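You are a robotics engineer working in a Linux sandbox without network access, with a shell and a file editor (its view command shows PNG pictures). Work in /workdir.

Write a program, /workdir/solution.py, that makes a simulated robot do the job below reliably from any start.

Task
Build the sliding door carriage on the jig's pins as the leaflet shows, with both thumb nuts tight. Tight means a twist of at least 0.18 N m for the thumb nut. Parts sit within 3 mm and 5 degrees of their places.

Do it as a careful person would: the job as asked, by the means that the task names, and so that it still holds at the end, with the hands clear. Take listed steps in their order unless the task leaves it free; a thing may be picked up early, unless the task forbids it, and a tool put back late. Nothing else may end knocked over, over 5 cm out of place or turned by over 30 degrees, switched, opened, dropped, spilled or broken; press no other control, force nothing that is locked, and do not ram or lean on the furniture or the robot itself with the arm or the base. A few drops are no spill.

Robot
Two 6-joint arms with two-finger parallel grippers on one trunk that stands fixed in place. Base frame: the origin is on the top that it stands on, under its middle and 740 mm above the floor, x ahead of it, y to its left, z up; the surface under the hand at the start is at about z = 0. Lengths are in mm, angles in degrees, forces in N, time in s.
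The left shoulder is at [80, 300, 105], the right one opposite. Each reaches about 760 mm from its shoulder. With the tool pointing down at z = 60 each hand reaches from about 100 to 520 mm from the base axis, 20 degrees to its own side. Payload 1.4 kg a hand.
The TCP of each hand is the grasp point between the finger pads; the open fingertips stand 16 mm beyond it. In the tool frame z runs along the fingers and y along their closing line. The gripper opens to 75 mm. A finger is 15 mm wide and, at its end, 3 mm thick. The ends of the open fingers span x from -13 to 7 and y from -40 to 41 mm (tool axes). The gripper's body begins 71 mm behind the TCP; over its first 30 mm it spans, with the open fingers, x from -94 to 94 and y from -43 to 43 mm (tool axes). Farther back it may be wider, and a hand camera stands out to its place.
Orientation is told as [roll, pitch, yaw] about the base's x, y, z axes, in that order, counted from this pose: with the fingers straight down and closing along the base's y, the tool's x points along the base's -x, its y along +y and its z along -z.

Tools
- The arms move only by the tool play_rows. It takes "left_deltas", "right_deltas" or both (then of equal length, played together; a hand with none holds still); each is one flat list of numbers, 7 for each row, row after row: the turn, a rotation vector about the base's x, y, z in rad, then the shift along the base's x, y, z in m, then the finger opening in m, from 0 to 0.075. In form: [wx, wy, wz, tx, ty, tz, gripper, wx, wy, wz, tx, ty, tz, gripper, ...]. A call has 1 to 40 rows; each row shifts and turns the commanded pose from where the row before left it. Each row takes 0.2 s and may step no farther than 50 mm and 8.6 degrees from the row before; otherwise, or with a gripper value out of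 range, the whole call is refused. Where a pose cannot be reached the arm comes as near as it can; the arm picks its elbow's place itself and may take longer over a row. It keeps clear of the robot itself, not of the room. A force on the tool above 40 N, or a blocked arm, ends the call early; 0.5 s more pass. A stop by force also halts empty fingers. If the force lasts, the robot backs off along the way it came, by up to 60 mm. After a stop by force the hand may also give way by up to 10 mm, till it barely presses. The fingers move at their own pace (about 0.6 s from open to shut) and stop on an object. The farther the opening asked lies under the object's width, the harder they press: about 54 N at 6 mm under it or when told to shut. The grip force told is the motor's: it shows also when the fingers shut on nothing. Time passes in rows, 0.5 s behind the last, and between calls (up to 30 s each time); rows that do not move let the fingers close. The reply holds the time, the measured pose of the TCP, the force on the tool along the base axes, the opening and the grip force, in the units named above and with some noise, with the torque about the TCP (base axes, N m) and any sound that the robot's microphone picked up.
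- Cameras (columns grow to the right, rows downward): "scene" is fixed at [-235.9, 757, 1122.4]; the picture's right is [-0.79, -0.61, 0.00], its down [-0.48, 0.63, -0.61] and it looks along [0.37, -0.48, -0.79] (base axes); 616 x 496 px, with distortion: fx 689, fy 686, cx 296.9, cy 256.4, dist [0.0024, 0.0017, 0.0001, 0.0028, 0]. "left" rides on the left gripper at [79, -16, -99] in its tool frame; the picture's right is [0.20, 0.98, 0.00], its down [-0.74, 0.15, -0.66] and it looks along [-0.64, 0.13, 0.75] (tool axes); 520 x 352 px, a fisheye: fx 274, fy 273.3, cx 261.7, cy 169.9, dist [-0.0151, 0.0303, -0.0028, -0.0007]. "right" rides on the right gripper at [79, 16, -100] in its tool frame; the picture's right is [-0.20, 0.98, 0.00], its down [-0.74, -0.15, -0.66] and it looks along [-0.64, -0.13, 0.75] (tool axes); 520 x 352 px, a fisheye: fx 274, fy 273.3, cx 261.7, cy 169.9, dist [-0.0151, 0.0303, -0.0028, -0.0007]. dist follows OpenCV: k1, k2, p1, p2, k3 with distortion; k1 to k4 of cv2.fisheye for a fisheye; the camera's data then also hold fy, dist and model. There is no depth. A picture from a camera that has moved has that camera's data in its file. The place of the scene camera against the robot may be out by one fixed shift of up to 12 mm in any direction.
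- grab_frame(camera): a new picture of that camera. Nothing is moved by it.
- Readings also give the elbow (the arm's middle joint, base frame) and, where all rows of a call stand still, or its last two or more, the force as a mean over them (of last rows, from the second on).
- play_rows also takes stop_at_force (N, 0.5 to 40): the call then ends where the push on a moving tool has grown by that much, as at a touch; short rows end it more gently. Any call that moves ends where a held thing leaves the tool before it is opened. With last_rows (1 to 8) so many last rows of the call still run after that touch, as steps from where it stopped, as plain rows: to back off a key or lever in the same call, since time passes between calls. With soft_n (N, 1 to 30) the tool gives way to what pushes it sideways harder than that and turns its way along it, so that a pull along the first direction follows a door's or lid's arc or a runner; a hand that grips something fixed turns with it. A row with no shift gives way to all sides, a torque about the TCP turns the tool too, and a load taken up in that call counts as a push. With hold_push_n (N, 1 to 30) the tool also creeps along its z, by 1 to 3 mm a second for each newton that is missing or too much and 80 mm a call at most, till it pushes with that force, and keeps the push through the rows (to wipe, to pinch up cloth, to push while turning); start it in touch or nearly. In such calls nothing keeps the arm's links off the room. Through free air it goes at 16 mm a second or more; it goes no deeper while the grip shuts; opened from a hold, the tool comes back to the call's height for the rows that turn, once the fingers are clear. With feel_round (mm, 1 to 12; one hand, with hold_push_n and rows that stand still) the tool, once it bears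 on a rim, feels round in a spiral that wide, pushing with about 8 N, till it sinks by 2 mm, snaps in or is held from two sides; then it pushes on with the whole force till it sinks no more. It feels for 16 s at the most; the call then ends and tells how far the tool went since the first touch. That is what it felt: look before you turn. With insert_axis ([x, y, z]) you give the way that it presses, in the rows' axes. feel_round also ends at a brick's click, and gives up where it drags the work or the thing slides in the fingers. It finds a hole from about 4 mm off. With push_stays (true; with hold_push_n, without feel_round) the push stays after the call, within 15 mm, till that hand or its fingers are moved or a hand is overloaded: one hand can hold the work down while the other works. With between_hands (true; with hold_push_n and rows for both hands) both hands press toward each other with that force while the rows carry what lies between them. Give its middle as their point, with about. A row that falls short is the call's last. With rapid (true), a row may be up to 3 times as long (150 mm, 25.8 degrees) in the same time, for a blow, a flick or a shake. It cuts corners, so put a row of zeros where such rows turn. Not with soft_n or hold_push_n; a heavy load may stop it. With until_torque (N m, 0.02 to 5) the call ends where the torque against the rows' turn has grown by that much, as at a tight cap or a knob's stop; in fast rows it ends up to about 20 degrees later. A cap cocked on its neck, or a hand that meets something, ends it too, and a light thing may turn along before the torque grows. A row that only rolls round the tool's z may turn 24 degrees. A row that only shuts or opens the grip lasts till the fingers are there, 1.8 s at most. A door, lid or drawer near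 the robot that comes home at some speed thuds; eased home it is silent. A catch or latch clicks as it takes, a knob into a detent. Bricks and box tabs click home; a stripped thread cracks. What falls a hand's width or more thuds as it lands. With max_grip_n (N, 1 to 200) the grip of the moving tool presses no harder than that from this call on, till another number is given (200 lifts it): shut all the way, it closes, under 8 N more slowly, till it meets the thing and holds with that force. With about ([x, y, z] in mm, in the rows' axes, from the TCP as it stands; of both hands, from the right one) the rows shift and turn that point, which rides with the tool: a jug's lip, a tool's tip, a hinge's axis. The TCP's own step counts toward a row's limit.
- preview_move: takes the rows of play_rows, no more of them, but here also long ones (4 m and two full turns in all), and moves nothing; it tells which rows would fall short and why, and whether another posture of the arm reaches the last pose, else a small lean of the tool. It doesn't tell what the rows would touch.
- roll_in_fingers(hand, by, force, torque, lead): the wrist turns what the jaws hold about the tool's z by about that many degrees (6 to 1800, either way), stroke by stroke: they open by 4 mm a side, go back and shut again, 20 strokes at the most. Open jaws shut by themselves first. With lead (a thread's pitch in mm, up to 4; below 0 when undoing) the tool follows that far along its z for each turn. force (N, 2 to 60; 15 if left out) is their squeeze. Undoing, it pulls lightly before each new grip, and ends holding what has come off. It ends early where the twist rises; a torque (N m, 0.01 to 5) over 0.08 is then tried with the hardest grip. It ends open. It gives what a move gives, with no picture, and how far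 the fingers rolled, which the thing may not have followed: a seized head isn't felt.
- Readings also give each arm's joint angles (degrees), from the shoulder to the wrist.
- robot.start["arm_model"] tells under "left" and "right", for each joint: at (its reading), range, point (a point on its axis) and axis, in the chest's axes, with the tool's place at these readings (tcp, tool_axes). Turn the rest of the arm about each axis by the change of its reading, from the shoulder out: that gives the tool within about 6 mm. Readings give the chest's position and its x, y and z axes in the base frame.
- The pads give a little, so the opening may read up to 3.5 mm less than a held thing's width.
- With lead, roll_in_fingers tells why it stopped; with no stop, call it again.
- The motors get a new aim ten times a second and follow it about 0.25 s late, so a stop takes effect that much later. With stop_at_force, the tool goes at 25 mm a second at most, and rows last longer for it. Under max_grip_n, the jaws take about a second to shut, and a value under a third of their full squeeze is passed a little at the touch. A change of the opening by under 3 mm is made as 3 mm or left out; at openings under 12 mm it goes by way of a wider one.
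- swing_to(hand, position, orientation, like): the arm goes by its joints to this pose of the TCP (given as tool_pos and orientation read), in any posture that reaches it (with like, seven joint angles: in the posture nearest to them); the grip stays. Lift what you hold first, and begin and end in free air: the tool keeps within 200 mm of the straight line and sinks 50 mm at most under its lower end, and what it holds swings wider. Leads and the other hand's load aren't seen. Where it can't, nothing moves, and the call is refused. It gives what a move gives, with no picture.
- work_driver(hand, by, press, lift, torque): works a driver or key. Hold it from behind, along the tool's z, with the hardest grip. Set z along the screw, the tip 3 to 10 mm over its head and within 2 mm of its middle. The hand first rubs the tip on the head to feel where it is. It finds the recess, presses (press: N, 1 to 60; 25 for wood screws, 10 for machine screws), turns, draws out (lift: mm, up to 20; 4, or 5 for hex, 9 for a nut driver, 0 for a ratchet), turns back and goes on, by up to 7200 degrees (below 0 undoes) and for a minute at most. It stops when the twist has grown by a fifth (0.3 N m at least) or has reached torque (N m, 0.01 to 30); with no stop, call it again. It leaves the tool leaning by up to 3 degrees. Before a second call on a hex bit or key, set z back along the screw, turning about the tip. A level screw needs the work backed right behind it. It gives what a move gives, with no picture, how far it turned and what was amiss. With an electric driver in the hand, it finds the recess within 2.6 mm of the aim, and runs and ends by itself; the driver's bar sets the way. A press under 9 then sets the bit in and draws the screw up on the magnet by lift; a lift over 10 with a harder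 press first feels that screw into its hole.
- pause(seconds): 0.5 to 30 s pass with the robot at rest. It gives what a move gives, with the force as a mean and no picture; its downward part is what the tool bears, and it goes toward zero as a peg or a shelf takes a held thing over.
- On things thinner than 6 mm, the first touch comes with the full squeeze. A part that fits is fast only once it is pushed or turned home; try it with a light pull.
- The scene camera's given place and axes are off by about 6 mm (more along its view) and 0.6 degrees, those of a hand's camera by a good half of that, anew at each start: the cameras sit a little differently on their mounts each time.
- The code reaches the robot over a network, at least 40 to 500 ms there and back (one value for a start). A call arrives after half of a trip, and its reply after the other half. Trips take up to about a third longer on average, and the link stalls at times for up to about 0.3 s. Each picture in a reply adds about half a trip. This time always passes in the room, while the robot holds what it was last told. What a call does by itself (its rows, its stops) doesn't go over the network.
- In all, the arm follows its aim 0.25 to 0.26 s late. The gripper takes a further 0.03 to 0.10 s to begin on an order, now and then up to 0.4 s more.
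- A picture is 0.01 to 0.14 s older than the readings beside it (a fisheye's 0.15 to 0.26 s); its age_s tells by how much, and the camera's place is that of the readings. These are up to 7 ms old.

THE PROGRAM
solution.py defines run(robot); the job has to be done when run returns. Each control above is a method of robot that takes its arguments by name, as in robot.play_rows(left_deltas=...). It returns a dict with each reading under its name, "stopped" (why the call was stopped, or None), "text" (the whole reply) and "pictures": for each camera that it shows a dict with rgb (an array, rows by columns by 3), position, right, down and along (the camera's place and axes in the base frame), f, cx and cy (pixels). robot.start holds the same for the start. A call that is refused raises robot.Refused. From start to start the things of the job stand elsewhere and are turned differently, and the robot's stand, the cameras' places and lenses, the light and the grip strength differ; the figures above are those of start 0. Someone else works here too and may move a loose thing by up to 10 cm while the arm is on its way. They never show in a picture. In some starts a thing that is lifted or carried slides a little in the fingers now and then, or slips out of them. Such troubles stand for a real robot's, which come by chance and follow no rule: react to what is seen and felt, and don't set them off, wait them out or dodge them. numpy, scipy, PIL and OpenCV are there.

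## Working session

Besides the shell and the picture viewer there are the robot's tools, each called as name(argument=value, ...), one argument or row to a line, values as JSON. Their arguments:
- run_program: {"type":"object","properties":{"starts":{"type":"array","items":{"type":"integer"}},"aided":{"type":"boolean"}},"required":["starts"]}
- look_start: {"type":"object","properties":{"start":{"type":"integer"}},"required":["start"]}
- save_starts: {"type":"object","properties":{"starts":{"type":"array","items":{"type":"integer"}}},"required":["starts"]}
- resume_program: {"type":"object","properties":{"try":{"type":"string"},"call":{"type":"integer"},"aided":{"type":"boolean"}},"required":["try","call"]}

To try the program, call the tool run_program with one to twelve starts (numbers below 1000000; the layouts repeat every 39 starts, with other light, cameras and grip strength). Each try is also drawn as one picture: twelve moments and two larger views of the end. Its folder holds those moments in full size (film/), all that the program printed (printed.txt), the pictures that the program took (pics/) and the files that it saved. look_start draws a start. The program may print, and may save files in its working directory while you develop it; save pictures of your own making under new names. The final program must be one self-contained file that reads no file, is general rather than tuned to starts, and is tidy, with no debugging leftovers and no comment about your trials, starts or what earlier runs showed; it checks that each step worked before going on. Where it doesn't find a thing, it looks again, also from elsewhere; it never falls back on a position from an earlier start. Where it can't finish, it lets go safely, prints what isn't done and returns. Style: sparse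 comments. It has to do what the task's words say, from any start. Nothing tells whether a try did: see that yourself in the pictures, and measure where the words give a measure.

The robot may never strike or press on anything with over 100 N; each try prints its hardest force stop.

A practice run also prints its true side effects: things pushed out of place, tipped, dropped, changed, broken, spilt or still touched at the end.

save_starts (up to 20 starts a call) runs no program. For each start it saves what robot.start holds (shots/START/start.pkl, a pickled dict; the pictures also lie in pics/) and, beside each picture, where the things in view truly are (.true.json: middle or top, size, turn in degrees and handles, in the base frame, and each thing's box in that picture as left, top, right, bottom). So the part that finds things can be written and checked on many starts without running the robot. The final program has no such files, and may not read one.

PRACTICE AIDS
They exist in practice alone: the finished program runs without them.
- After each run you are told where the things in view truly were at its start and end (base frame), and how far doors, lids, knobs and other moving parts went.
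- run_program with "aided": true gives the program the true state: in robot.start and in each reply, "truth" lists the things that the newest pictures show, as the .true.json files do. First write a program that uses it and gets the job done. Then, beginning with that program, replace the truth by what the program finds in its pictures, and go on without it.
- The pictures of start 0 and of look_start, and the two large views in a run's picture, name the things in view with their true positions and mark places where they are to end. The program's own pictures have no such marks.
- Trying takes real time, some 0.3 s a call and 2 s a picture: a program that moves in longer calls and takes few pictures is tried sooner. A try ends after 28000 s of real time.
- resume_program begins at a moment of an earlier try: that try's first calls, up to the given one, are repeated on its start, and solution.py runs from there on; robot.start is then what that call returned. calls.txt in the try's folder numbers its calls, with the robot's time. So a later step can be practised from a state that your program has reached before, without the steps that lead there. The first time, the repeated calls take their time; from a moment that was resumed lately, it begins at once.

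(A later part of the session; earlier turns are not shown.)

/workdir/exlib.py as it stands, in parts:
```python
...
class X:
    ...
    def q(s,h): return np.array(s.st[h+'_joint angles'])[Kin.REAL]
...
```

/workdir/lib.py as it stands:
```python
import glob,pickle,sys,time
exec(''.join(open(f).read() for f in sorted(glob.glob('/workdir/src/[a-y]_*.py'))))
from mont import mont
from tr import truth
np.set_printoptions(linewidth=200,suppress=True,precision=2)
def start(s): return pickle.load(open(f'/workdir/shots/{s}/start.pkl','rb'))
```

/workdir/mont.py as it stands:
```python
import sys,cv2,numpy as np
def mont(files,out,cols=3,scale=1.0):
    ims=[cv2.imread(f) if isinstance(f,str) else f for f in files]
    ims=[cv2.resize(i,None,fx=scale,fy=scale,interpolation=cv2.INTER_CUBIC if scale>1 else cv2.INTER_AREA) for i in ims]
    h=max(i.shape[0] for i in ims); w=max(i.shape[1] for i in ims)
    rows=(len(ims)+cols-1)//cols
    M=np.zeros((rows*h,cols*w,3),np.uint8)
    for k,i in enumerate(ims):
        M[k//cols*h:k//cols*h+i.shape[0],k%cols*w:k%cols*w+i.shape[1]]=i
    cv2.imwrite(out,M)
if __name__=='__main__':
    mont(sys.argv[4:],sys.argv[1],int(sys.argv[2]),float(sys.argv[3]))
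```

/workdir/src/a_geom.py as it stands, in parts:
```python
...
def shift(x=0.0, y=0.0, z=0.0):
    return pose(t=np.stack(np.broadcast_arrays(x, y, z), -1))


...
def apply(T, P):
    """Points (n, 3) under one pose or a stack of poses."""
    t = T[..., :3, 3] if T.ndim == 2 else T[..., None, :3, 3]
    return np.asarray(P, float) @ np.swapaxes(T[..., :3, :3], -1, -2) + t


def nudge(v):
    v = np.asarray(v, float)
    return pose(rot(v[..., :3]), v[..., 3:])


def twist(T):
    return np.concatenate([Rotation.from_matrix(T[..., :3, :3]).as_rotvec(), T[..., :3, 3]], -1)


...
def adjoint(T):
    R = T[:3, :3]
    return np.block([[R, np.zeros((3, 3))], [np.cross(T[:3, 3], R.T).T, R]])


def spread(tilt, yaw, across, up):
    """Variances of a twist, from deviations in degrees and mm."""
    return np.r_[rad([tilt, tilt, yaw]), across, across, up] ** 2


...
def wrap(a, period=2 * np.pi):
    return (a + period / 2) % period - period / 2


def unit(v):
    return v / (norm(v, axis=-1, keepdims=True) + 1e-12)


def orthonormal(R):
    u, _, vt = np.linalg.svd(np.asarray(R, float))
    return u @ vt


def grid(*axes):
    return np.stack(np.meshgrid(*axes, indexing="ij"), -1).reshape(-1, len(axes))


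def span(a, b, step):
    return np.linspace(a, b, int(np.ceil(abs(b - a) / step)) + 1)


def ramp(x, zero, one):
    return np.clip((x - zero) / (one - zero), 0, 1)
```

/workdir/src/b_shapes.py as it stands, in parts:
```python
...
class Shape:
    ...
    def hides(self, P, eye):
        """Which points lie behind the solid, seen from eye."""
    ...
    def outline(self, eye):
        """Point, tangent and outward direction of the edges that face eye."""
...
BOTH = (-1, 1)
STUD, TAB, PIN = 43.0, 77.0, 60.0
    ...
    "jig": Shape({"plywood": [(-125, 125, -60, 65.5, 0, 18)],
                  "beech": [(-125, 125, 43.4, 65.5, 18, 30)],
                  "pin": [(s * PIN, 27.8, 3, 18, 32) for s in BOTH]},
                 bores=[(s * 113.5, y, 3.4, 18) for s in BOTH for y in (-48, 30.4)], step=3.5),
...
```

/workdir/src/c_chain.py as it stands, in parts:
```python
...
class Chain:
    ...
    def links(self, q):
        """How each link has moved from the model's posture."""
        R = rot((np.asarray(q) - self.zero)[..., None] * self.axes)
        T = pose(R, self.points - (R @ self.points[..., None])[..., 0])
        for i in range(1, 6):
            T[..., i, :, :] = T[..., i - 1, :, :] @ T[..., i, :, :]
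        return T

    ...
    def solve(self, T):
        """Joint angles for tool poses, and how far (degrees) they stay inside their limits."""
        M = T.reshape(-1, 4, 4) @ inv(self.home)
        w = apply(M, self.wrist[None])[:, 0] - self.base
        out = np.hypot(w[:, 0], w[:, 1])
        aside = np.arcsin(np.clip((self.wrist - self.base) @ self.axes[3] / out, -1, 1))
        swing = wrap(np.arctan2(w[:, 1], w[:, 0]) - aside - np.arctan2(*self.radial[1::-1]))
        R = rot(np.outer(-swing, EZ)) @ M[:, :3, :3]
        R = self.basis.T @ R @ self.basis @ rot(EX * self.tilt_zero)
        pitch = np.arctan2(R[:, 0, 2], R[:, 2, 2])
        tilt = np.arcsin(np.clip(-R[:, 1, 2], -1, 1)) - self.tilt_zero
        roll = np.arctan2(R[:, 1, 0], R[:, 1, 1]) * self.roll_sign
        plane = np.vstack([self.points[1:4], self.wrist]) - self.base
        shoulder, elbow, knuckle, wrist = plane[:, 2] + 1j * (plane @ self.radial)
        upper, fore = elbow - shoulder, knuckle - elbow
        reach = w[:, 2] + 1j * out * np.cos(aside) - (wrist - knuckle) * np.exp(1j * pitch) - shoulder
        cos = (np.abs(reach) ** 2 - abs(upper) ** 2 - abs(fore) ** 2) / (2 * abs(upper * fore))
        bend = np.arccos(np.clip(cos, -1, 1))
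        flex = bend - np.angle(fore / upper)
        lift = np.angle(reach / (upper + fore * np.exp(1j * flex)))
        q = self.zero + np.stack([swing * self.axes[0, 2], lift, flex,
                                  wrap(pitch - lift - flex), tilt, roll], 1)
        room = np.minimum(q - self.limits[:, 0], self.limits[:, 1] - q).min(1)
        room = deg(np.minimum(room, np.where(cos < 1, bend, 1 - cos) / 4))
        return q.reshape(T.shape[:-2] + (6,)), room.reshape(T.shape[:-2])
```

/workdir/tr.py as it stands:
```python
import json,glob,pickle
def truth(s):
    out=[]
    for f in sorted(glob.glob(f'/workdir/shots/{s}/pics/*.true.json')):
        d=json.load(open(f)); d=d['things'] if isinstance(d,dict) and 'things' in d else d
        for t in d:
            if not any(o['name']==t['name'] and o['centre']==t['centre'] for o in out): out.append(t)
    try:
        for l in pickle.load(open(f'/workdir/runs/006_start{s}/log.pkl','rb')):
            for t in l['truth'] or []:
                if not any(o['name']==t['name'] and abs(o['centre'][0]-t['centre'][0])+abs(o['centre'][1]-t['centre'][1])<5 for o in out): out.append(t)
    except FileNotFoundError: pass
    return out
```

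```bash
cd /workdir && python3 - <<'E'
s=open('src/c_chain.py').read()
s=s.replace("""        room = np.minimum(q - self""","""        q[:, 0] = wrap(q[:, 0] - self.limits[0].mean()) + self.limits[0].mean()
        room = np.minimum(q - self""")
open('src/c_chain.py','w').write(s)
E
cat > src/d_picture.py <<'E'
# ---------------------------------------------------------------- pictures

# Each colour as a multiple of the table top's (red, green, blue), and its range of shading.
COLOURS = {
    "table": ((1, 1, 1), 0.6, 1.15),
}
TABLE_TINT = np.array([1.15, 1.0, 0.76])


class Picture:
    """One camera picture with its lens; T is the camera's pose as read."""

    def __init__(self, data):
        self.rgb = np.asarray(data["rgb"], np.float32)
        self.h, self.w = self.rgb.shape[:2]
        self.f = np.array([data["f"], data.get("fy", data["f"])])
        self.c = np.array([data["cx"], data["cy"]])
        self.k = np.r_[data.get("dist", []), np.zeros(5)]
        self.fisheye = data.get("model") == "fisheye"
        axes = np.transpose([data["right"], data["down"], data["along"]])
        self.T = pose(orthonormal(axes), data["position"])
        self.light = cv2.GaussianBlur(((self.rgb + 1) / 256) ** 2.2, (0, 0), 0.6)
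        self.hidden = np.zeros((self.h, self.w), np.uint8)
        self.table = None
        self._ridges = {}

    def _radial(self, t2):
        k = self.k
        if self.fisheye:
            return 1 + t2 * (k[0] + t2 * (k[1] + t2 * (k[2] + t2 * k[3])))
        return 1 + t2 * (k[0] + t2 * (k[1] + t2 * k[4]))

    def _tangential(self, p):
        a, b = p[..., 0], p[..., 1]
        r2, k = a * a + b * b, self.k
        return np.stack([2 * k[2] * a * b + k[3] * (r2 + 2 * a * a),
                         k[2] * (r2 + 2 * b * b) + 2 * k[3] * a * b], -1)

    def project(self, X):
        """Pixels of points given in the camera's frame."""
        if self.fisheye:
            r = np.hypot(X[..., 0], X[..., 1]) + 1e-9
            t = np.minimum(np.arctan2(r, X[..., 2]), 1.7)
            p = X[..., :2] * (t * self._radial(t * t) / r)[..., None]
        else:
            p = np.clip(X[..., :2] / np.maximum(X[..., 2:], 1e-3), -2, 2)
            p = p * self._radial((p * p).sum(-1, keepdims=True)) + self._tangential(p)
        return p * self.f + self.c

    def rays(self, uv):
        d = (np.asarray(uv, float) - self.c) / self.f
        if self.fisheye:
            r = t = norm(d, axis=-1, keepdims=True) + 1e-9
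            for _ in range(6):
                t = r / self._radial(t * t)
            return np.concatenate([d / r * np.sin(t), np.cos(t)], -1)
        p = d
        for _ in range(4):
            p = (d - self._tangential(p)) / self._radial((p * p).sum(-1, keepdims=True))
        return unit(np.concatenate([p, np.ones_like(p[..., :1])], -1))

    def cover(self, X, margin):
        """Marks the outline of a convex set of points as hidden."""
        corners = cv2.convexHull(np.round(self.project(X)).astype(np.int32))
        cv2.fillConvexPoly(self.hidden, corners, 1)
        cv2.polylines(self.hidden, [corners], True, 1, 2 * margin + 1)

    def _index(self, uv):
        u = np.clip(uv[..., 0] + 0.5, 0, self.w - 1).astype(int)
        return np.clip(uv[..., 1] + 0.5, 0, self.h - 1).astype(int), u

    def clear(self, uv):
        inside = (uv >= 3).all(-1) & (uv < (self.w - 4, self.h - 4)).all(-1)
        return inside & (self.hidden[self._index(uv)] == 0)

    def lookup(self, image, uv, unseen, layer=()):
        return np.where(self.clear(uv), image[layer + self._index(uv)], unseen)

    def trace(self, T, P, tangents):
        """Pixels and normals of edge points, and the pixels that 1 mm of edge takes up."""
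        uv = self.project(apply(T, P))
        d = (self.project(apply(T, P + 0.1 * tangents)) - uv) * 10
        return uv, unit(d[:, ::-1] * (-1, 1)), norm(d, axis=1)

    def sensitivity(self, T, P):
        """Pixel motion (n, 2, 6) per twist of the points' frame."""
        steps = np.r_[[1e-4] * 3, [1e-2] * 3]
        moved = self.project(apply(T @ nudge(np.diag(steps)), P)) - self.project(apply(T, P))
        return np.moveaxis(moved, 0, -1) / steps

    def find_edges(self, uv, n, reach, low=-99.0, high=99.0):
        """Offset along each normal to the best edge between low and high, and its contrast."""
        s = np.arange(-np.ceil(reach) - 1.5, np.ceil(reach) + 1.6, 0.5)
        along = np.array([-1.0, 0, 1])[:, None] * (n[:, ::-1] * (1, -1))[:, None]
        G = (uv[:, None] + s[:, None] * n[:, None])[:, :, None] + along[:, None]
        v = cv2.remap(self.light, G.reshape(len(uv), -1, 2).astype(np.float32), None,
                      cv2.INTER_LINEAR, borderMode=cv2.BORDER_REPLICATE)
        v = v.reshape(len(uv), len(s), 3, 3).mean(2)
        g = norm(v[:, 2:] - v[:, :-2], axis=2)
        a, b, c, s = g[:, :-2], g[:, 1:-1], g[:, 2:], s[2:-2]
        contrast = 116 * b / (v[:, 2:-2].mean(2) + 0.004) ** 0.55
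        peak = (b >= a) & (b > c) & (s > np.reshape(low, (-1, 1))) & (s < np.reshape(high, (-1, 1)))
        best = (peak * np.sqrt(contrast) * np.exp(-0.5 * (s / (0.8 * reach)) ** 2)).argmax(1)
        i = np.arange(len(uv)), best
        offset = s[best] + 0.25 * (a[i] - c[i]) / np.minimum(a[i] - 2 * b[i] + c[i], -1e-9)
        return offset * peak[i], contrast[i] * peak[i]

    @cached_property
    def _edginess(self):
        soft = cv2.GaussianBlur(self.rgb, (0, 0), 0.7)
        gx, gy = cv2.Sobel(soft, -1, 1, 0) / 8, cv2.Sobel(soft, -1, 0, 1) / 8
        xx, xy, yy = (gx * gx).sum(2), (gx * gy).sum(2), (gy * gy).sum(2)
        power = [np.cos(a) ** 2 * xx + np.sin(2 * a) * xy + np.sin(a) ** 2 * yy
                 for a in np.arange(8) * np.pi / 8]
        g = np.sqrt(np.maximum(power, 0, dtype=np.float32))
        g = np.maximum(g - 0.7 * np.roll(g, 4, 0) - 1, 0)
        return g / (g + 5)

    def ridges(self, blur):
        """Edge strength in eight directions, less that of the surroundings."""
        if blur not in self._ridges:
            self._ridges[blur] = np.array([
                cv2.GaussianBlur(g, (0, 0), blur) - 0.7 * cv2.blur(g, (int(8 * blur) | 1,) * 2)
                for g in self._edginess]) * np.hypot(1, blur / 1.2)
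        return self._ridges[blur]


E
cat > src/e_belief.py <<'E'
# ---------------------------------------------------------------- estimation

class Belief:
    """Kalman filter over the errors of all links; each link keeps its own mean."""

    def __init__(self):
        self.links, self.P = [], np.zeros((0, 0))

    def add(self, link):
        self.links.append(link)
        self.P = np.pad(self.P, (0, 6))
        return slice(len(self.P) - 6, len(self.P))

    def fade(self, slot, keep, variances):
        self.P[slot] *= keep
        self.P[:, slot] *= keep
        self.P[slot, slot] += np.diag(variances)

    def relate(self, frame, link):
        """The link's pose in another's frame, with its Jacobian and covariance."""
        T = link.pose()
        J = adjoint(inv(T)) @ (link.jacobian() - frame.jacobian())
        return inv(frame.pose()) @ T, J, J @ self.P @ J.T

    def update(self, J, S, change, information=None):
        """Takes up a fitted change of a pose whose prior covariance was S."""
        G = self.P @ J.T
        for link, step in zip(self.links, (G @ np.linalg.solve(S, change)).reshape(-1, 6)):
            link.correct(step)
        if information is not None:
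            self.P -= G @ np.linalg.solve(np.eye(6) + information @ S, information) @ G.T
            self.P = (self.P + self.P.T) / 2


class Link:
    """An uncertain pose that rides on its parent, or stands in the room."""

    def __init__(self, belief, parent, T, variances):
        self.belief, self.slot = belief, belief.add(self)
        self.reset(parent, T, variances)

    def reset(self, parent, T, variances):
        self.parent, self.T = parent, T
        self.belief.fade(self.slot, 0, variances)

    def loosen(self, variances):
        self.belief.fade(self.slot, 1, variances)

    def pose(self):
        return self.parent.pose() @ self.T if self.parent else self.T

    def motions(self):
        return adjoint(self.pose())

    def jacobian(self):
        J = self.parent.jacobian() if self.parent else np.zeros((6, len(self.belief.P)))
        J[:, self.slot] += self.motions()
        return J

    def correct(self, step):
        self.T = self.T @ nudge(step)


class Joints(Link):
    """The tool's pose by the joints, whose readings are off by fixed amounts."""

    def __init__(self, belief, stand, chain):
        super().__init__(belief, stand, None, np.full(6, rad(2.2) ** 2))
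        self.chain, self.read, self.offsets = chain, chain.zero, np.zeros(6)

    def ground(self):
        return self.parent.pose() @ shift(*-self.chain.base)

    def pose(self):
        return self.ground() @ self.chain.tool(self.read + self.offsets)

    def motions(self):
        return adjoint(self.ground()) @ self.chain.jacobian(self.read + self.offsets)

    def correct(self, step):
        self.offsets = self.offsets + step


class Thing(Link):
    def __init__(self, belief, kind, T, variances):
        super().__init__(belief, None, T, variances)
        self.kind, self.shape = kind, SHAPES[kind]
        self.fitted = False


def root(S):
    w, V = np.linalg.eigh(S)
    return V * np.sqrt(np.maximum(w, 0))


class Sight:
    """Fits a shape to a picture. Poses are in the camera's frame."""

    FLOOR = np.diag(spread(0.08, 0.05, 0.08, 0.12))

    def __init__(self, picture, shape, others=()):
        self.picture, self.shape, self.others = picture, shape, others

    def unobstructed(self, T, P):
        ok = self.picture.clear(self.picture.project(apply(T, P)))
        for shape, To in self.others:
            ok[ok] = ~shape.hides(apply(inv(To) @ T, P[ok]), inv(To)[:3, 3])
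        return ok

    def edges(self, T):
        E = self.shape.outline(inv(T)[:3, 3])
        E = E[self.unobstructed(T, E[:, 0] + 0.15 * E[:, 2])]
        rays = unit(E[:, 0] - inv(T)[:3, 3])
        return E[norm(np.cross(rays, E[:, 1]), axis=1) > 0.35, :2]

    def doubt(self, T, S):
        """By how many pixels the shape may be out."""
        J = self.picture.sensitivity(T, self.shape.skin[::1 + len(self.shape.skin) // 30])
        return np.sqrt(np.median(np.einsum("nia,ab,nib->n", J, S, J)))

    def search(self, T, S):
        """A rough fit from far off: ever closer rounds of random trials."""
        picture, L = self.picture, root(S)
        doubt, z = self.doubt(T, S), rng.standard_normal((1500, 6)) * 1.3
        best = z[0] = np.zeros(6)
        for blur in [b for b in (6, 4, 2.5, 2.5, 1.5, 1.2) if b < max(doubt / 2, 1.6)]:
            Tb = T @ nudge(L @ best)
            E = self.edges(Tb)
            if len(E) < 12:
                break
            P, tangents = np.swapaxes(E[::1 + len(E) // 130], 0, 1)
            _, n, weight = picture.trace(Tb, P, tangents)
            layer = np.round(np.arctan2(n[:, 1], n[:, 0]) * 8 / np.pi).astype(int) % 8
            poses = T @ nudge(z @ L.T)
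            score = picture.lookup(picture.ridges(blur), picture.project(apply(poses, P)),
                                   0.1, (layer,)) @ weight / weight.sum()
            order = np.argsort(0.006 * (z * z).sum(1) - score - self.colouring(poses, Tb))
            best, J = z[order[0]], picture.sensitivity(Tb, P).reshape(-1, 6) @ L
            step = root(np.linalg.inv(4 * np.eye(6) + J.T @ J / len(P) / (0.45 * blur) ** 2))
            z = z[order[(60 * rng.random(600) ** 2).astype(int)]] + rng.standard_normal((600, 6)) @ step.T
            z[0] = best
        return T @ nudge(L @ best)

    def colouring(self, poses, T):
        return 0

    def refine(self, T0, S, T, reach):
        """Pulls the shape's edges onto the picture's; gives pose, information and support."""
        picture, information, support = self.picture, np.zeros((6, 6)), 0.0
        reaches = [r for r in (5, 3.5, 2.5) if r <= reach] + [2, 1.5, 1.5]
        for i, r in enumerate(reaches):
            if i % 3 == 0:
                P, tangents = np.swapaxes(self.edges(T), 0, 1)
                if len(P) < 12:
                    return T, np.zeros((6, 6)), 0.0
                uv, n, scale = picture.trace(T, P, tangents)
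                low, high = self._windows(uv, n)
                length = np.minimum(scale * self.shape.step, 8) * ramp(np.minimum(-low, high), 0.3, 1.5)
            uv, n, _ = picture.trace(T, P, tangents)
            offset, contrast = picture.find_edges(uv, n, r, low, high)
            J = np.einsum("ni,nia->na", n, picture.sensitivity(T, P))
            off, step = twist(inv(T0) @ T), np.zeros(6)
            for _ in range(3):
                w = length / 4 * ramp(contrast, 2, 14) / (1 + ((offset - J @ step) / (0.3 * r)) ** 2)
                information = J.T @ (J * w[:, None])
                step = np.linalg.solve(S @ information + np.eye(6), S @ J.T @ (w * offset) - off)
            T = T @ nudge(step)
            hits = ramp(contrast, 2, 6) * ramp(np.abs(offset - J @ step), 1.0, 0.6)
            support = hits @ length / (length.sum() + 10)
        return T, information, support

    @staticmethod
    def _windows(uv, n):
        """Each edge point may look half way to the next edge that runs beside it."""
        near = cKDTree(uv).query(uv, min(30, len(uv)))[1]
        d = uv[near] - uv[:, None]
        s = (d * n[:, None]).sum(2)
        t = np.abs(d[..., 0] * n[:, None, 1] - d[..., 1] * n[:, None, 0])
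        rival = (t < 4) & (np.abs((n[near] * n[:, None]).sum(2)) > 0.8) & (np.abs(s) > 0.3 + 0.3 * t)
        return np.where(rival & (s < 0), s, -99).max(1) / 2, np.where(rival & (s > 0), s, 99).min(1) / 2

    def fit(self, T0, S):
        doubt = self.doubt(T0, S)
        fits = [self.refine(T0, S, T0, 2 * doubt)] if doubt < 5 else []
        if not fits or fits[0][2] < 0.6 and doubt > 1:
            fits.append(self.refine(T0, S, self.search(T0, S), 2 * doubt))
        return max(fits, key=lambda f: f[2])


E
cat > src/f_hand.py <<'E'
# ---------------------------------------------------------------- the hand's own shape

# Points of a finger in the tool's frame, y counted outward from the pad.
FINGER_EDGES = np.array([
    [(5.38, 2.79, 16.61), (5.65, 7.51, -11.03)], [(5.65, 7.51, -11.03), (5.48, 24.42, -51.18)],
    [(-6.88, -0.14, 15.11), (-52.32, 2.48, -35.8)], [(5.0, 0.16, 16.06), (5.38, 2.79, 16.61)],
    [(5.0, 0.16, 16.06), (-6.88, -0.14, 15.11)]])
FINGER_HULLS = [
    np.array([(5, 0, 16), (5.4, 2.8, 16.6), (-7, 0, 15), (-7, 2.8, 15),
              (5.6, 7.5, -11), (5.6, 0, -11), (-30, 1, -11), (-30, 5, -11)]),
    np.array([(5.6, 7.5, -11), (5.6, 0, -11), (-30, 1, -11), (-30, 5, -11), (5.5, 24.4, -51),
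              (5.5, 25, -68), (5.5, 0, -68), (-75, 3, -62), (-65, 20, -68)])]


def fingers(P, opening):
    return [(P + (0, opening / 2, 0)) * (1, side, 1) for side in BOTH]


def hide_fingers(picture, mount, opening):
    for hull in FINGER_HULLS:
        for P in fingers((hull[:, None] + hull).reshape(-1, 3) / 2, opening):
            picture.cover(apply(inv(mount), P), 2)
    picture.cover(apply(inv(mount), grid([-90, 0, 20], span(-60, 60, 20), [-66, -110])), 3)


def calibrate_mount(picture, mount, opening):
    """Finds the camera's true place on the hand from the outline of the fingers."""
    counts = (10, 12, 20, 2, 2)
    P = np.vstack([np.linspace(a, b, k + 2)[1:-1] for (a, b), k in zip(FINGER_EDGES, counts)])
    tangents = np.repeat(unit(FINGER_EDGES[:, 1] - FINGER_EDGES[:, 0]), counts, 0)
    P, tangents = np.vstack(fingers(P, opening)), np.vstack(fingers(tangents, 0))
    T0 = inv(mount)
    A = adjoint(mount)
    S = A @ np.diag(spread(0.25, 0.25, 4, 4)) @ A.T
    _, n, _ = picture.trace(T0, P, tangents)
    layer = np.round(np.arctan2(n[:, 1], n[:, 0]) * 8 / np.pi).astype(int) % 8
    trials = pose(t=grid(*[span(-12, 12, 1.0)] * 3)) @ T0
    T = trials[picture.lookup(picture.ridges(1.5), picture.project(apply(trials, P)),
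                              0, (layer,)).sum(1).argmax()]
    for reach in (3, 2, 2, 1.5, 1.5):
        uv, n, _ = picture.trace(T, P, tangents)
        offset, contrast = picture.find_edges(uv, n, reach)
        J = np.einsum("ni,nia->na", n, picture.sensitivity(T, P))
        w = 4 * ramp(contrast, 5, 30) / (1 + (3 * offset / reach) ** 2)
        T = T @ nudge(np.linalg.solve(S @ J.T @ (J * w[:, None]) + np.eye(6),
                                      S @ J.T @ (w * offset) - twist(inv(T0) @ T)))
    return inv(T), np.mean((np.abs(offset) < 0.8) & (contrast > 10))


E
cat > t2.py <<'E'
from lib import *
def tool(st,h): return pose(Rotation.from_euler('xyz',st[h+'_orientation'],degrees=True).as_matrix(),st[h+'_tool_pos'])@DOWN
for h in('left','right'):
    Ms=np.array([inv(tool(start(s),h))@Picture(start(s)['pictures'][h]).T for s in range(40)]); M=pose(orthonormal(Ms[:,:3,:3].mean(0)),Ms[:,:3,3].mean(0))
    print(h,twist(M).round(5).tolist(),Ms[:,:3,3].std(0),deg(twist(inv(M)@Ms)[:,:3].std(0)))
    out=[]
    for s in range(40):
        p=Picture(start(s)['pictures'][h]); t=time.time(); Mt,q=calibrate_mount(p,M,75); out.append(np.r_[q,twist(inv(M)@Mt)])
    out=np.array(out); print(out[:,0],out[:,4:].std(0),out[:,4:].mean(0),np.abs(out[:,4:]).max(0),deg(out[:,1:4]).std(0),time.time()-t)
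print(start(4)['pictures']['left'].keys(),{k:v for k,v in start(4)['pictures']['left'].items() if k!='rgb'})
E
python3 t2.py
```

```text
left [-0.59981, -0.4882, 1.3037, 79.0027, -16.30234, -99.20955] [0.34 0.34 0.19] [0.06 0.06 0.06]
[0.98 0.97 0.96 0.95 0.97 0.97 0.96 1.   0.97 0.98 0.96 0.98 0.98 0.98 1.   0.97 0.96 0.96 0.98 0.99 0.98 1.   1.   0.98 0.99 0.93 0.99 0.96 0.95 0.98 0.98 0.97 0.95 0.97 0.98 0.98 0.96 0.93 1.
 0.98] [2.21 2.16 3.34] [ 0.06  0.1  -1.03] [6.48 5.47 8.84] [0.19 0.09 0.2 ] 0.1500072479248047
right [-0.51507, -0.63238, 1.68986, 78.8194, 16.5313, -98.83469] [1.06 0.81 0.38] [0.05 0.06 0.07]
[0.98 0.98 0.97 0.95 1.   0.99 1.   0.96 0.96 0.98 1.   1.   0.98 0.98 0.97 1.   0.97 1.   0.95 0.99 0.98 0.97 0.98 0.97 0.99 0.99 0.98 1.   1.   1.   0.98 0.96 0.99 1.   1.   1.   0.95 1.   0.98
 0.98] [1.9  2.27 3.74] [ 0.02  0.04 -1.06] [5.14 4.86 8.79] [0.12 0.1  0.14] 0.15325593948364258
dict_keys(['position', 'right', 'down', 'along', 'f', 'cx', 'cy', 'fy', 'dist', 'model', 'age_s', 'rgb']) {'position': array([319. , 281.3, 218. ]), 'right': array([-0.2 ,  0.98, -0.  ]), 'down': array([0.75, 0.16, 0.64]), 'along': array([ 0.63,  0.13, -0.76]), 'f': 274.0, 'cx': 261.7, 'cy': 169.9, 'fy': 273.3, 'dist': array([-0.02,  0.03, -0.  , -0.  ]), 'model': 'fisheye', 'age_s': 0.178}
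```

```bash
cd /workdir && python3 - <<'E'
s=open('src/d_picture.py').read()
s=s.replace('''    "table": ((1, 1, 1), 0.6, 1.15),
''','''    "table": ((1, 1, 1), 0.55, 1.08), "plywood": ((1.2, 1.26, 1.2), 0.95, 1.2),
    "beech": ((1.13, 1.05, 0.95), 0.8, 1.15), "brass": ((0.75, 0.64, 0.25), 0.4, 1.9),
    "red": ((1.07, 0.41, 0.5), 0.5, 1.4), "orange": ((1.2, 0.78, 0.54), 0.6, 1.25),
    "blue": ((0.4, 0.7, 1.5), 0.4, 1.4), "white": ((1.2, 1.38, 1.75), 0.85, 1.2),
    "aluminium": ((1, 1.17, 1.55), 0.65, 1.6), "steel": ((1, 1.17, 1.55), 0.4, 1.2),
    "felt": ((1, 1.17, 1.55), 0.3, 0.8), "black": ((1, 1.17, 1.55), 0.1, 0.45),
    "paper": ((1.15, 1.3, 1.6), 0.7, 1.2),
''')
s=s.replace('''        self.table = None
        self._ridges = {}
''','''        self._ridges, self._colours = {}, {}
''')
s=s.rstrip('\n')+'''

    @cached_property
    def table(self):
        """The table top's colour all over the picture, as if nothing were clipped."""
        uv = grid(np.arange(4, self.w - 4, 6), np.arange(4, self.h - 4, 6))
        rays = self.rays(uv) @ self.T[:3, :3].T
        c = self.rgb[uv[:, 1], uv[:, 0]] + 1.0
        for k in (1, 0):
            c[:, k] = np.where(c[:, k] > 248, np.maximum(
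                c[:, k], c[:, k + 1] * TABLE_TINT[k] / TABLE_TINT[k + 1]), c[:, k])
        tint = np.log(c / c[:, 1:2] / TABLE_TINT)
        tan = self.clear(uv) & (rays[:, 2] < -0.3) & (np.abs(tint).max(1) < 0.2) & (c[:, 1] > 80)
        if tan.sum() < 40:
            return np.broadcast_to(np.float32(170 * TABLE_TINT), self.rgb.shape)

        def terms(p):
            a, b = ((p - self.c) / 300).T
            return np.c_[a * 0 + 1, a, b, a * a, a * b, b * b]

        A, y = terms(uv[tan]), np.log(c[tan])
        level = np.median(y - y[:, 1:2], 0) + np.percentile(y[:, 1], 40)
        fit = np.zeros((6, 3))
        for width in (0.15, 0.1, 0.07, 0.07):
            w = 1 / (1 + ((y - level - A @ fit) ** 2).sum(1, keepdims=True) / width ** 2) ** 2
            fit = np.linalg.solve(A.T @ (A * w) + 8 * np.eye(6), A.T @ ((y - level) * w))
        coarse = terms(grid(np.linspace(0, self.h, 32), np.linspace(0, self.w, 32))[:, ::-1])
        return cv2.resize(np.exp(level + coarse @ fit).reshape(32, 32, 3).astype(np.float32),
                          (self.w, self.h))

    def _likeness(self, name):
        ratio, dark, bright = COLOURS[name]
        soft = cv2.GaussianBlur(self.rgb, (0, 0), 0.7)
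        vivid = 1 + 2 * np.log(max(ratio) / min(ratio)) * (name in VIVID)
        weights = np.float32([[1 / 3, 1 / 3, 1 / 3], [0.8, -0.8, 0], [0.35, 0.35, -0.7]]) / vivid
        weights[0] *= 0.6
        best = np.inf
        for shade in np.exp(span(np.log(dark), np.log(bright), 0.14)):
            expected = np.minimum(cv2.transform(self.table, np.diag(ratio) * shade), 255)
            miss = cv2.transform(soft - expected, weights)
            best = np.minimum(best, cv2.transform(miss * miss, np.ones((1, 3))))
        return 1 / (1 + best / (3 + 0.025 * soft.mean(2)) ** 2 / 4) ** 3

    def colour(self, name):
        """For each pixel, from 0 to 1: has it this colour rather than the table's?"""
        for key in {"table", name} - set(self._colours):
            self._colours[key] = self._likeness(key)
        own = self._colours[name]
        return own / (own + self._colours["table"] * (name != "table") + 0.04)


'''
s=s.replace('TABLE_TINT = np','VIVID = ("brass", "red", "orange", "blue")\nTABLE_TINT = np')
open('src/d_picture.py','w').write(s)
s=open('src/b_shapes.py').read()
s=s.replace('''"beech": [(-125, 125, 43.4, 65.5, 18, 30)],
                  "pin": [(s * PIN, 27.8, 3, 18, 32) for s in BOTH]},''','''"beech": [(-125, 125, 43.4, 65.5, 18, 30)]
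                  + [(s * PIN, 27.8, 3, 18, 32) for s in BOTH]},''')
open('src/b_shapes.py','w').write(s)
E
cat > t3.py <<'E'
from lib import *
ims=[]
def show(p):
    col={'plywood':(0,255,255),'brass':(0,200,0),'red':(0,0,255),'orange':(0,128,255),'blue':(255,0,0),'steel':(160,100,160),'white':(255,255,255),'black':(255,255,0)}
    M=np.array([p.colour(c) for c in col]); a=np.array(list(col.values()))[M.argmax(0)]*M.max(0)[...,None]
    return a.astype(np.uint8)
for s,c,k in ((37,'scene',0),(12,'scene',0),(25,'left',4),(9,'left',5),(17,'right',5),(38,'scene',0)):
    L=pickle.load(open(f'runs/006_start{s}/log.pkl','rb')); l=[l for l in L if l['cam']==c][k]
    p=Picture(l['pic']); t=time.time(); a=show(p); print(time.time()-t,p.table[100,300])
    ims+=[p.rgb[...,::-1].astype(np.uint8),a]
mont(ims,'v/a.png',4,.75)
E
python3 t3.py
```

```text
0.20705366134643555 [233.78 180.1  123.36]
0.14173054695129395 [226.49 199.6  158.97]
0.0702052116394043 [269.21 234.09 180.95]
0.0716705322265625 [171.64 155.98 118.4 ]
0.07259464263916016 [229.94 193.65 152.29]
0.1441943645477295 [189.98 169.44 138.11]
```

View /workdir/v/a.png

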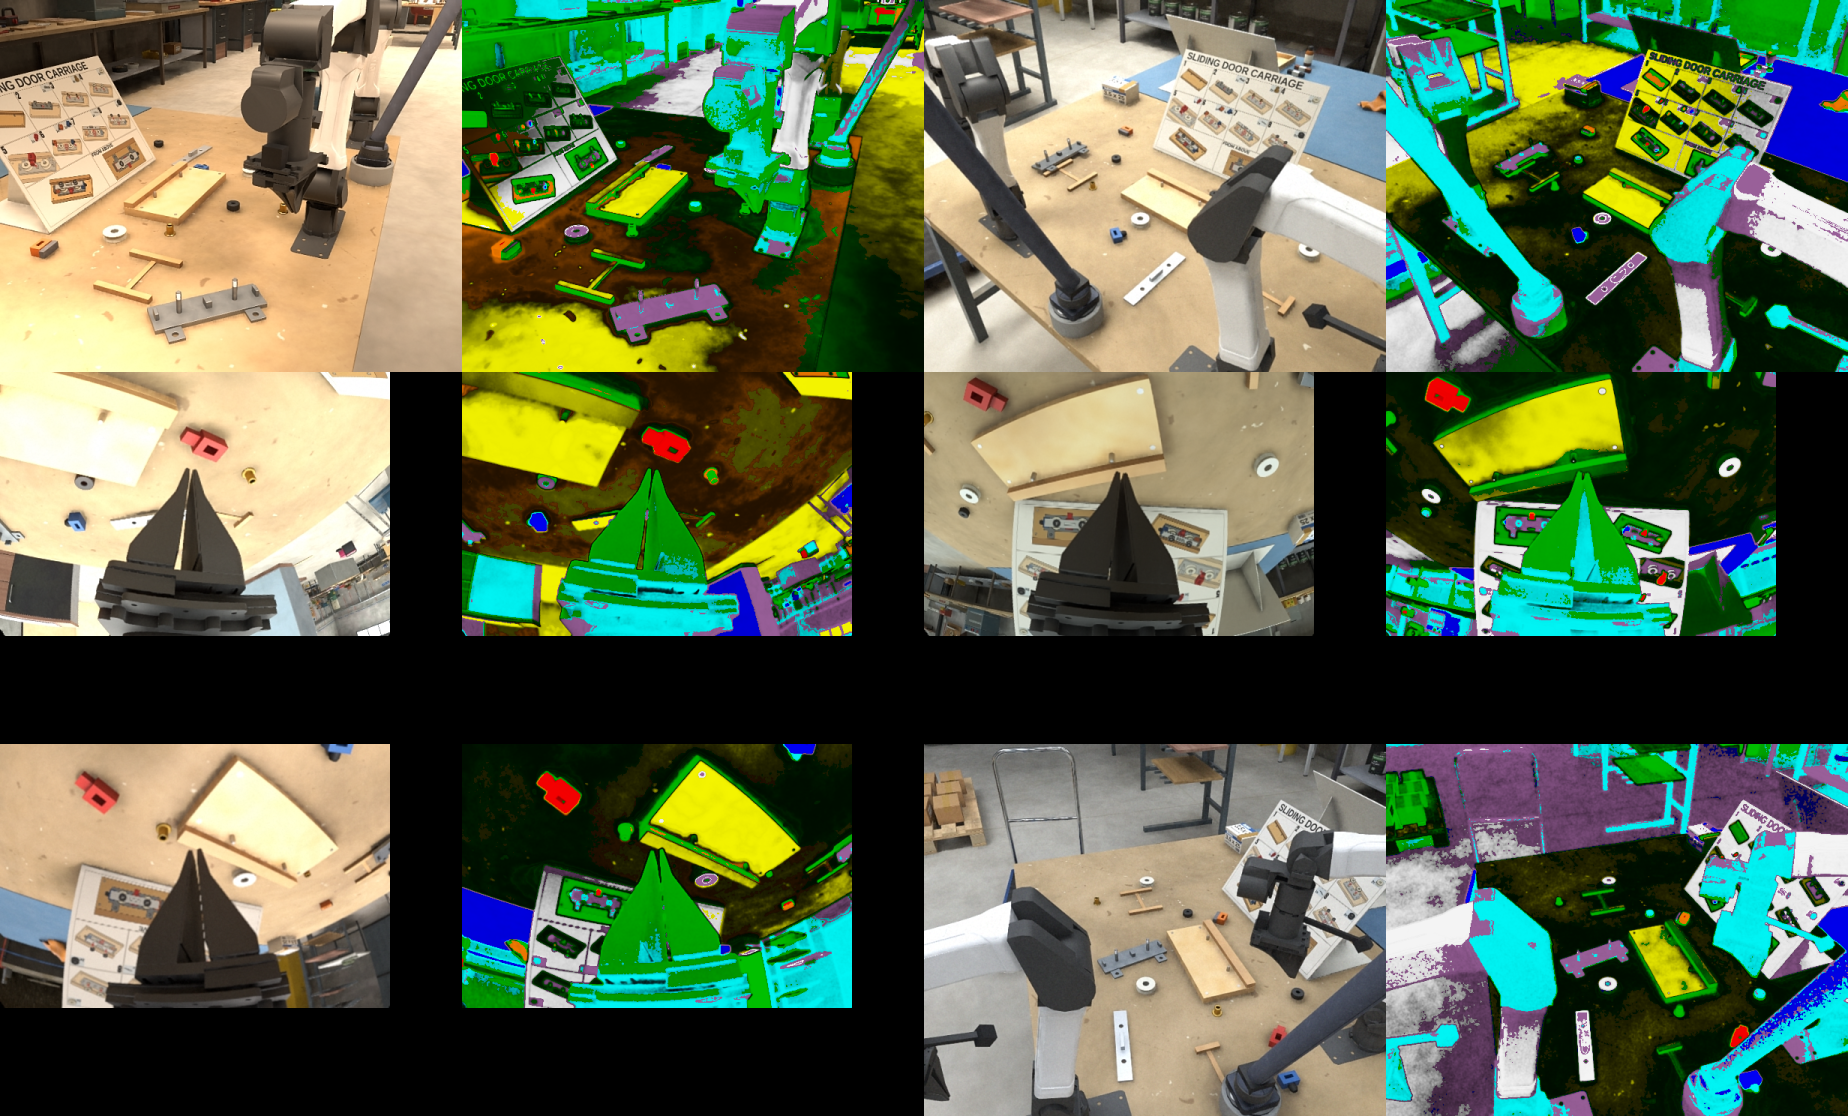

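```bash
cd /workdir && cat > t4.py <<'E'
from lib import *
def tri(obs):
    A=np.zeros((3,3));b=np.zeros(3)
    for s,uv in obs:
        p=Picture(start(s)['pictures']['scene']); d=p.T[:3,:3]@p.rays(np.array(uv)); M=np.eye(3)-np.outer(d,d); A+=M; b+=M@p.T[:3,3]
    return np.linalg.solve(A,b)
print(tri([(19,(150,235)),(17,(62,143)),(9,(205,405)),(1,(579,290))]),tri([(19,(160,45)),(17,(70,35)),(9,(190,255)),(1,(585,215))]),tri([(17,(212,375)),(9,(308,412)),(1,(410,357)),(7,(228,380))]))
print([start(s)['pictures']['scene']['position'].round().tolist() for s in range(40)])
E
python3 t4.py
```

```text
[-169.06   -3.7   544.7 ] [-131.81    7.36  669.51] [-3.99 -0.2  83.96]
[[-236.0, 757.0, 1122.0], [-178.0, 515.0, 1266.0], [96.0, -348.0, 985.0], [-129.0, 406.0, 944.0], [-210.0, 410.0, 787.0], [-19.0, -699.0, 1258.0], [-270.0, 625.0, 666.0], [-277.0, -378.0, 727.0], [-716.0, -1038.0, 1139.0], [-240.0, -122.0, 915.0], [-317.0, -678.0, 1122.0], [-270.0, 613.0, 848.0], [-290.0, -437.0, 690.0], [42.0, 812.0, 1181.0], [-304.0, 791.0, 1055.0], [-116.0, 517.0, 893.0], [1.0, 814.0, 1001.0], [-424.0, -731.0, 873.0], [-199.0, -504.0, 646.0], [-278.0, -347.0, 811.0], [-351.0, 536.0, 1190.0], [-170.0, 441.0, 930.0], [-339.0, 695.0, 1129.0], [-72.0, 662.0, 1240.0], [-152.0, 430.0, 870.0], [1289.0, -270.0, 900.0], [-113.0, -686.0, 852.0], [-2.0, 792.0, 1257.0], [-315.0, -433.0, 675.0], [72.0, 361.0, 1077.0], [-1.0, -766.0, 1150.0], [-119.0, 74.0, 1082.0], [-163.0, -300.0, 942.0], [-93.0, -479.0, 828.0], [-42.0, -875.0, 860.0], [-92.0, 575.0, 774.0], [-182.0, -622.0, 1181.0], [-68.0, 1090.0, 447.0], [-316.0, 285.0, 705.0], [-154.0, 728.0, 1187.0]]
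```

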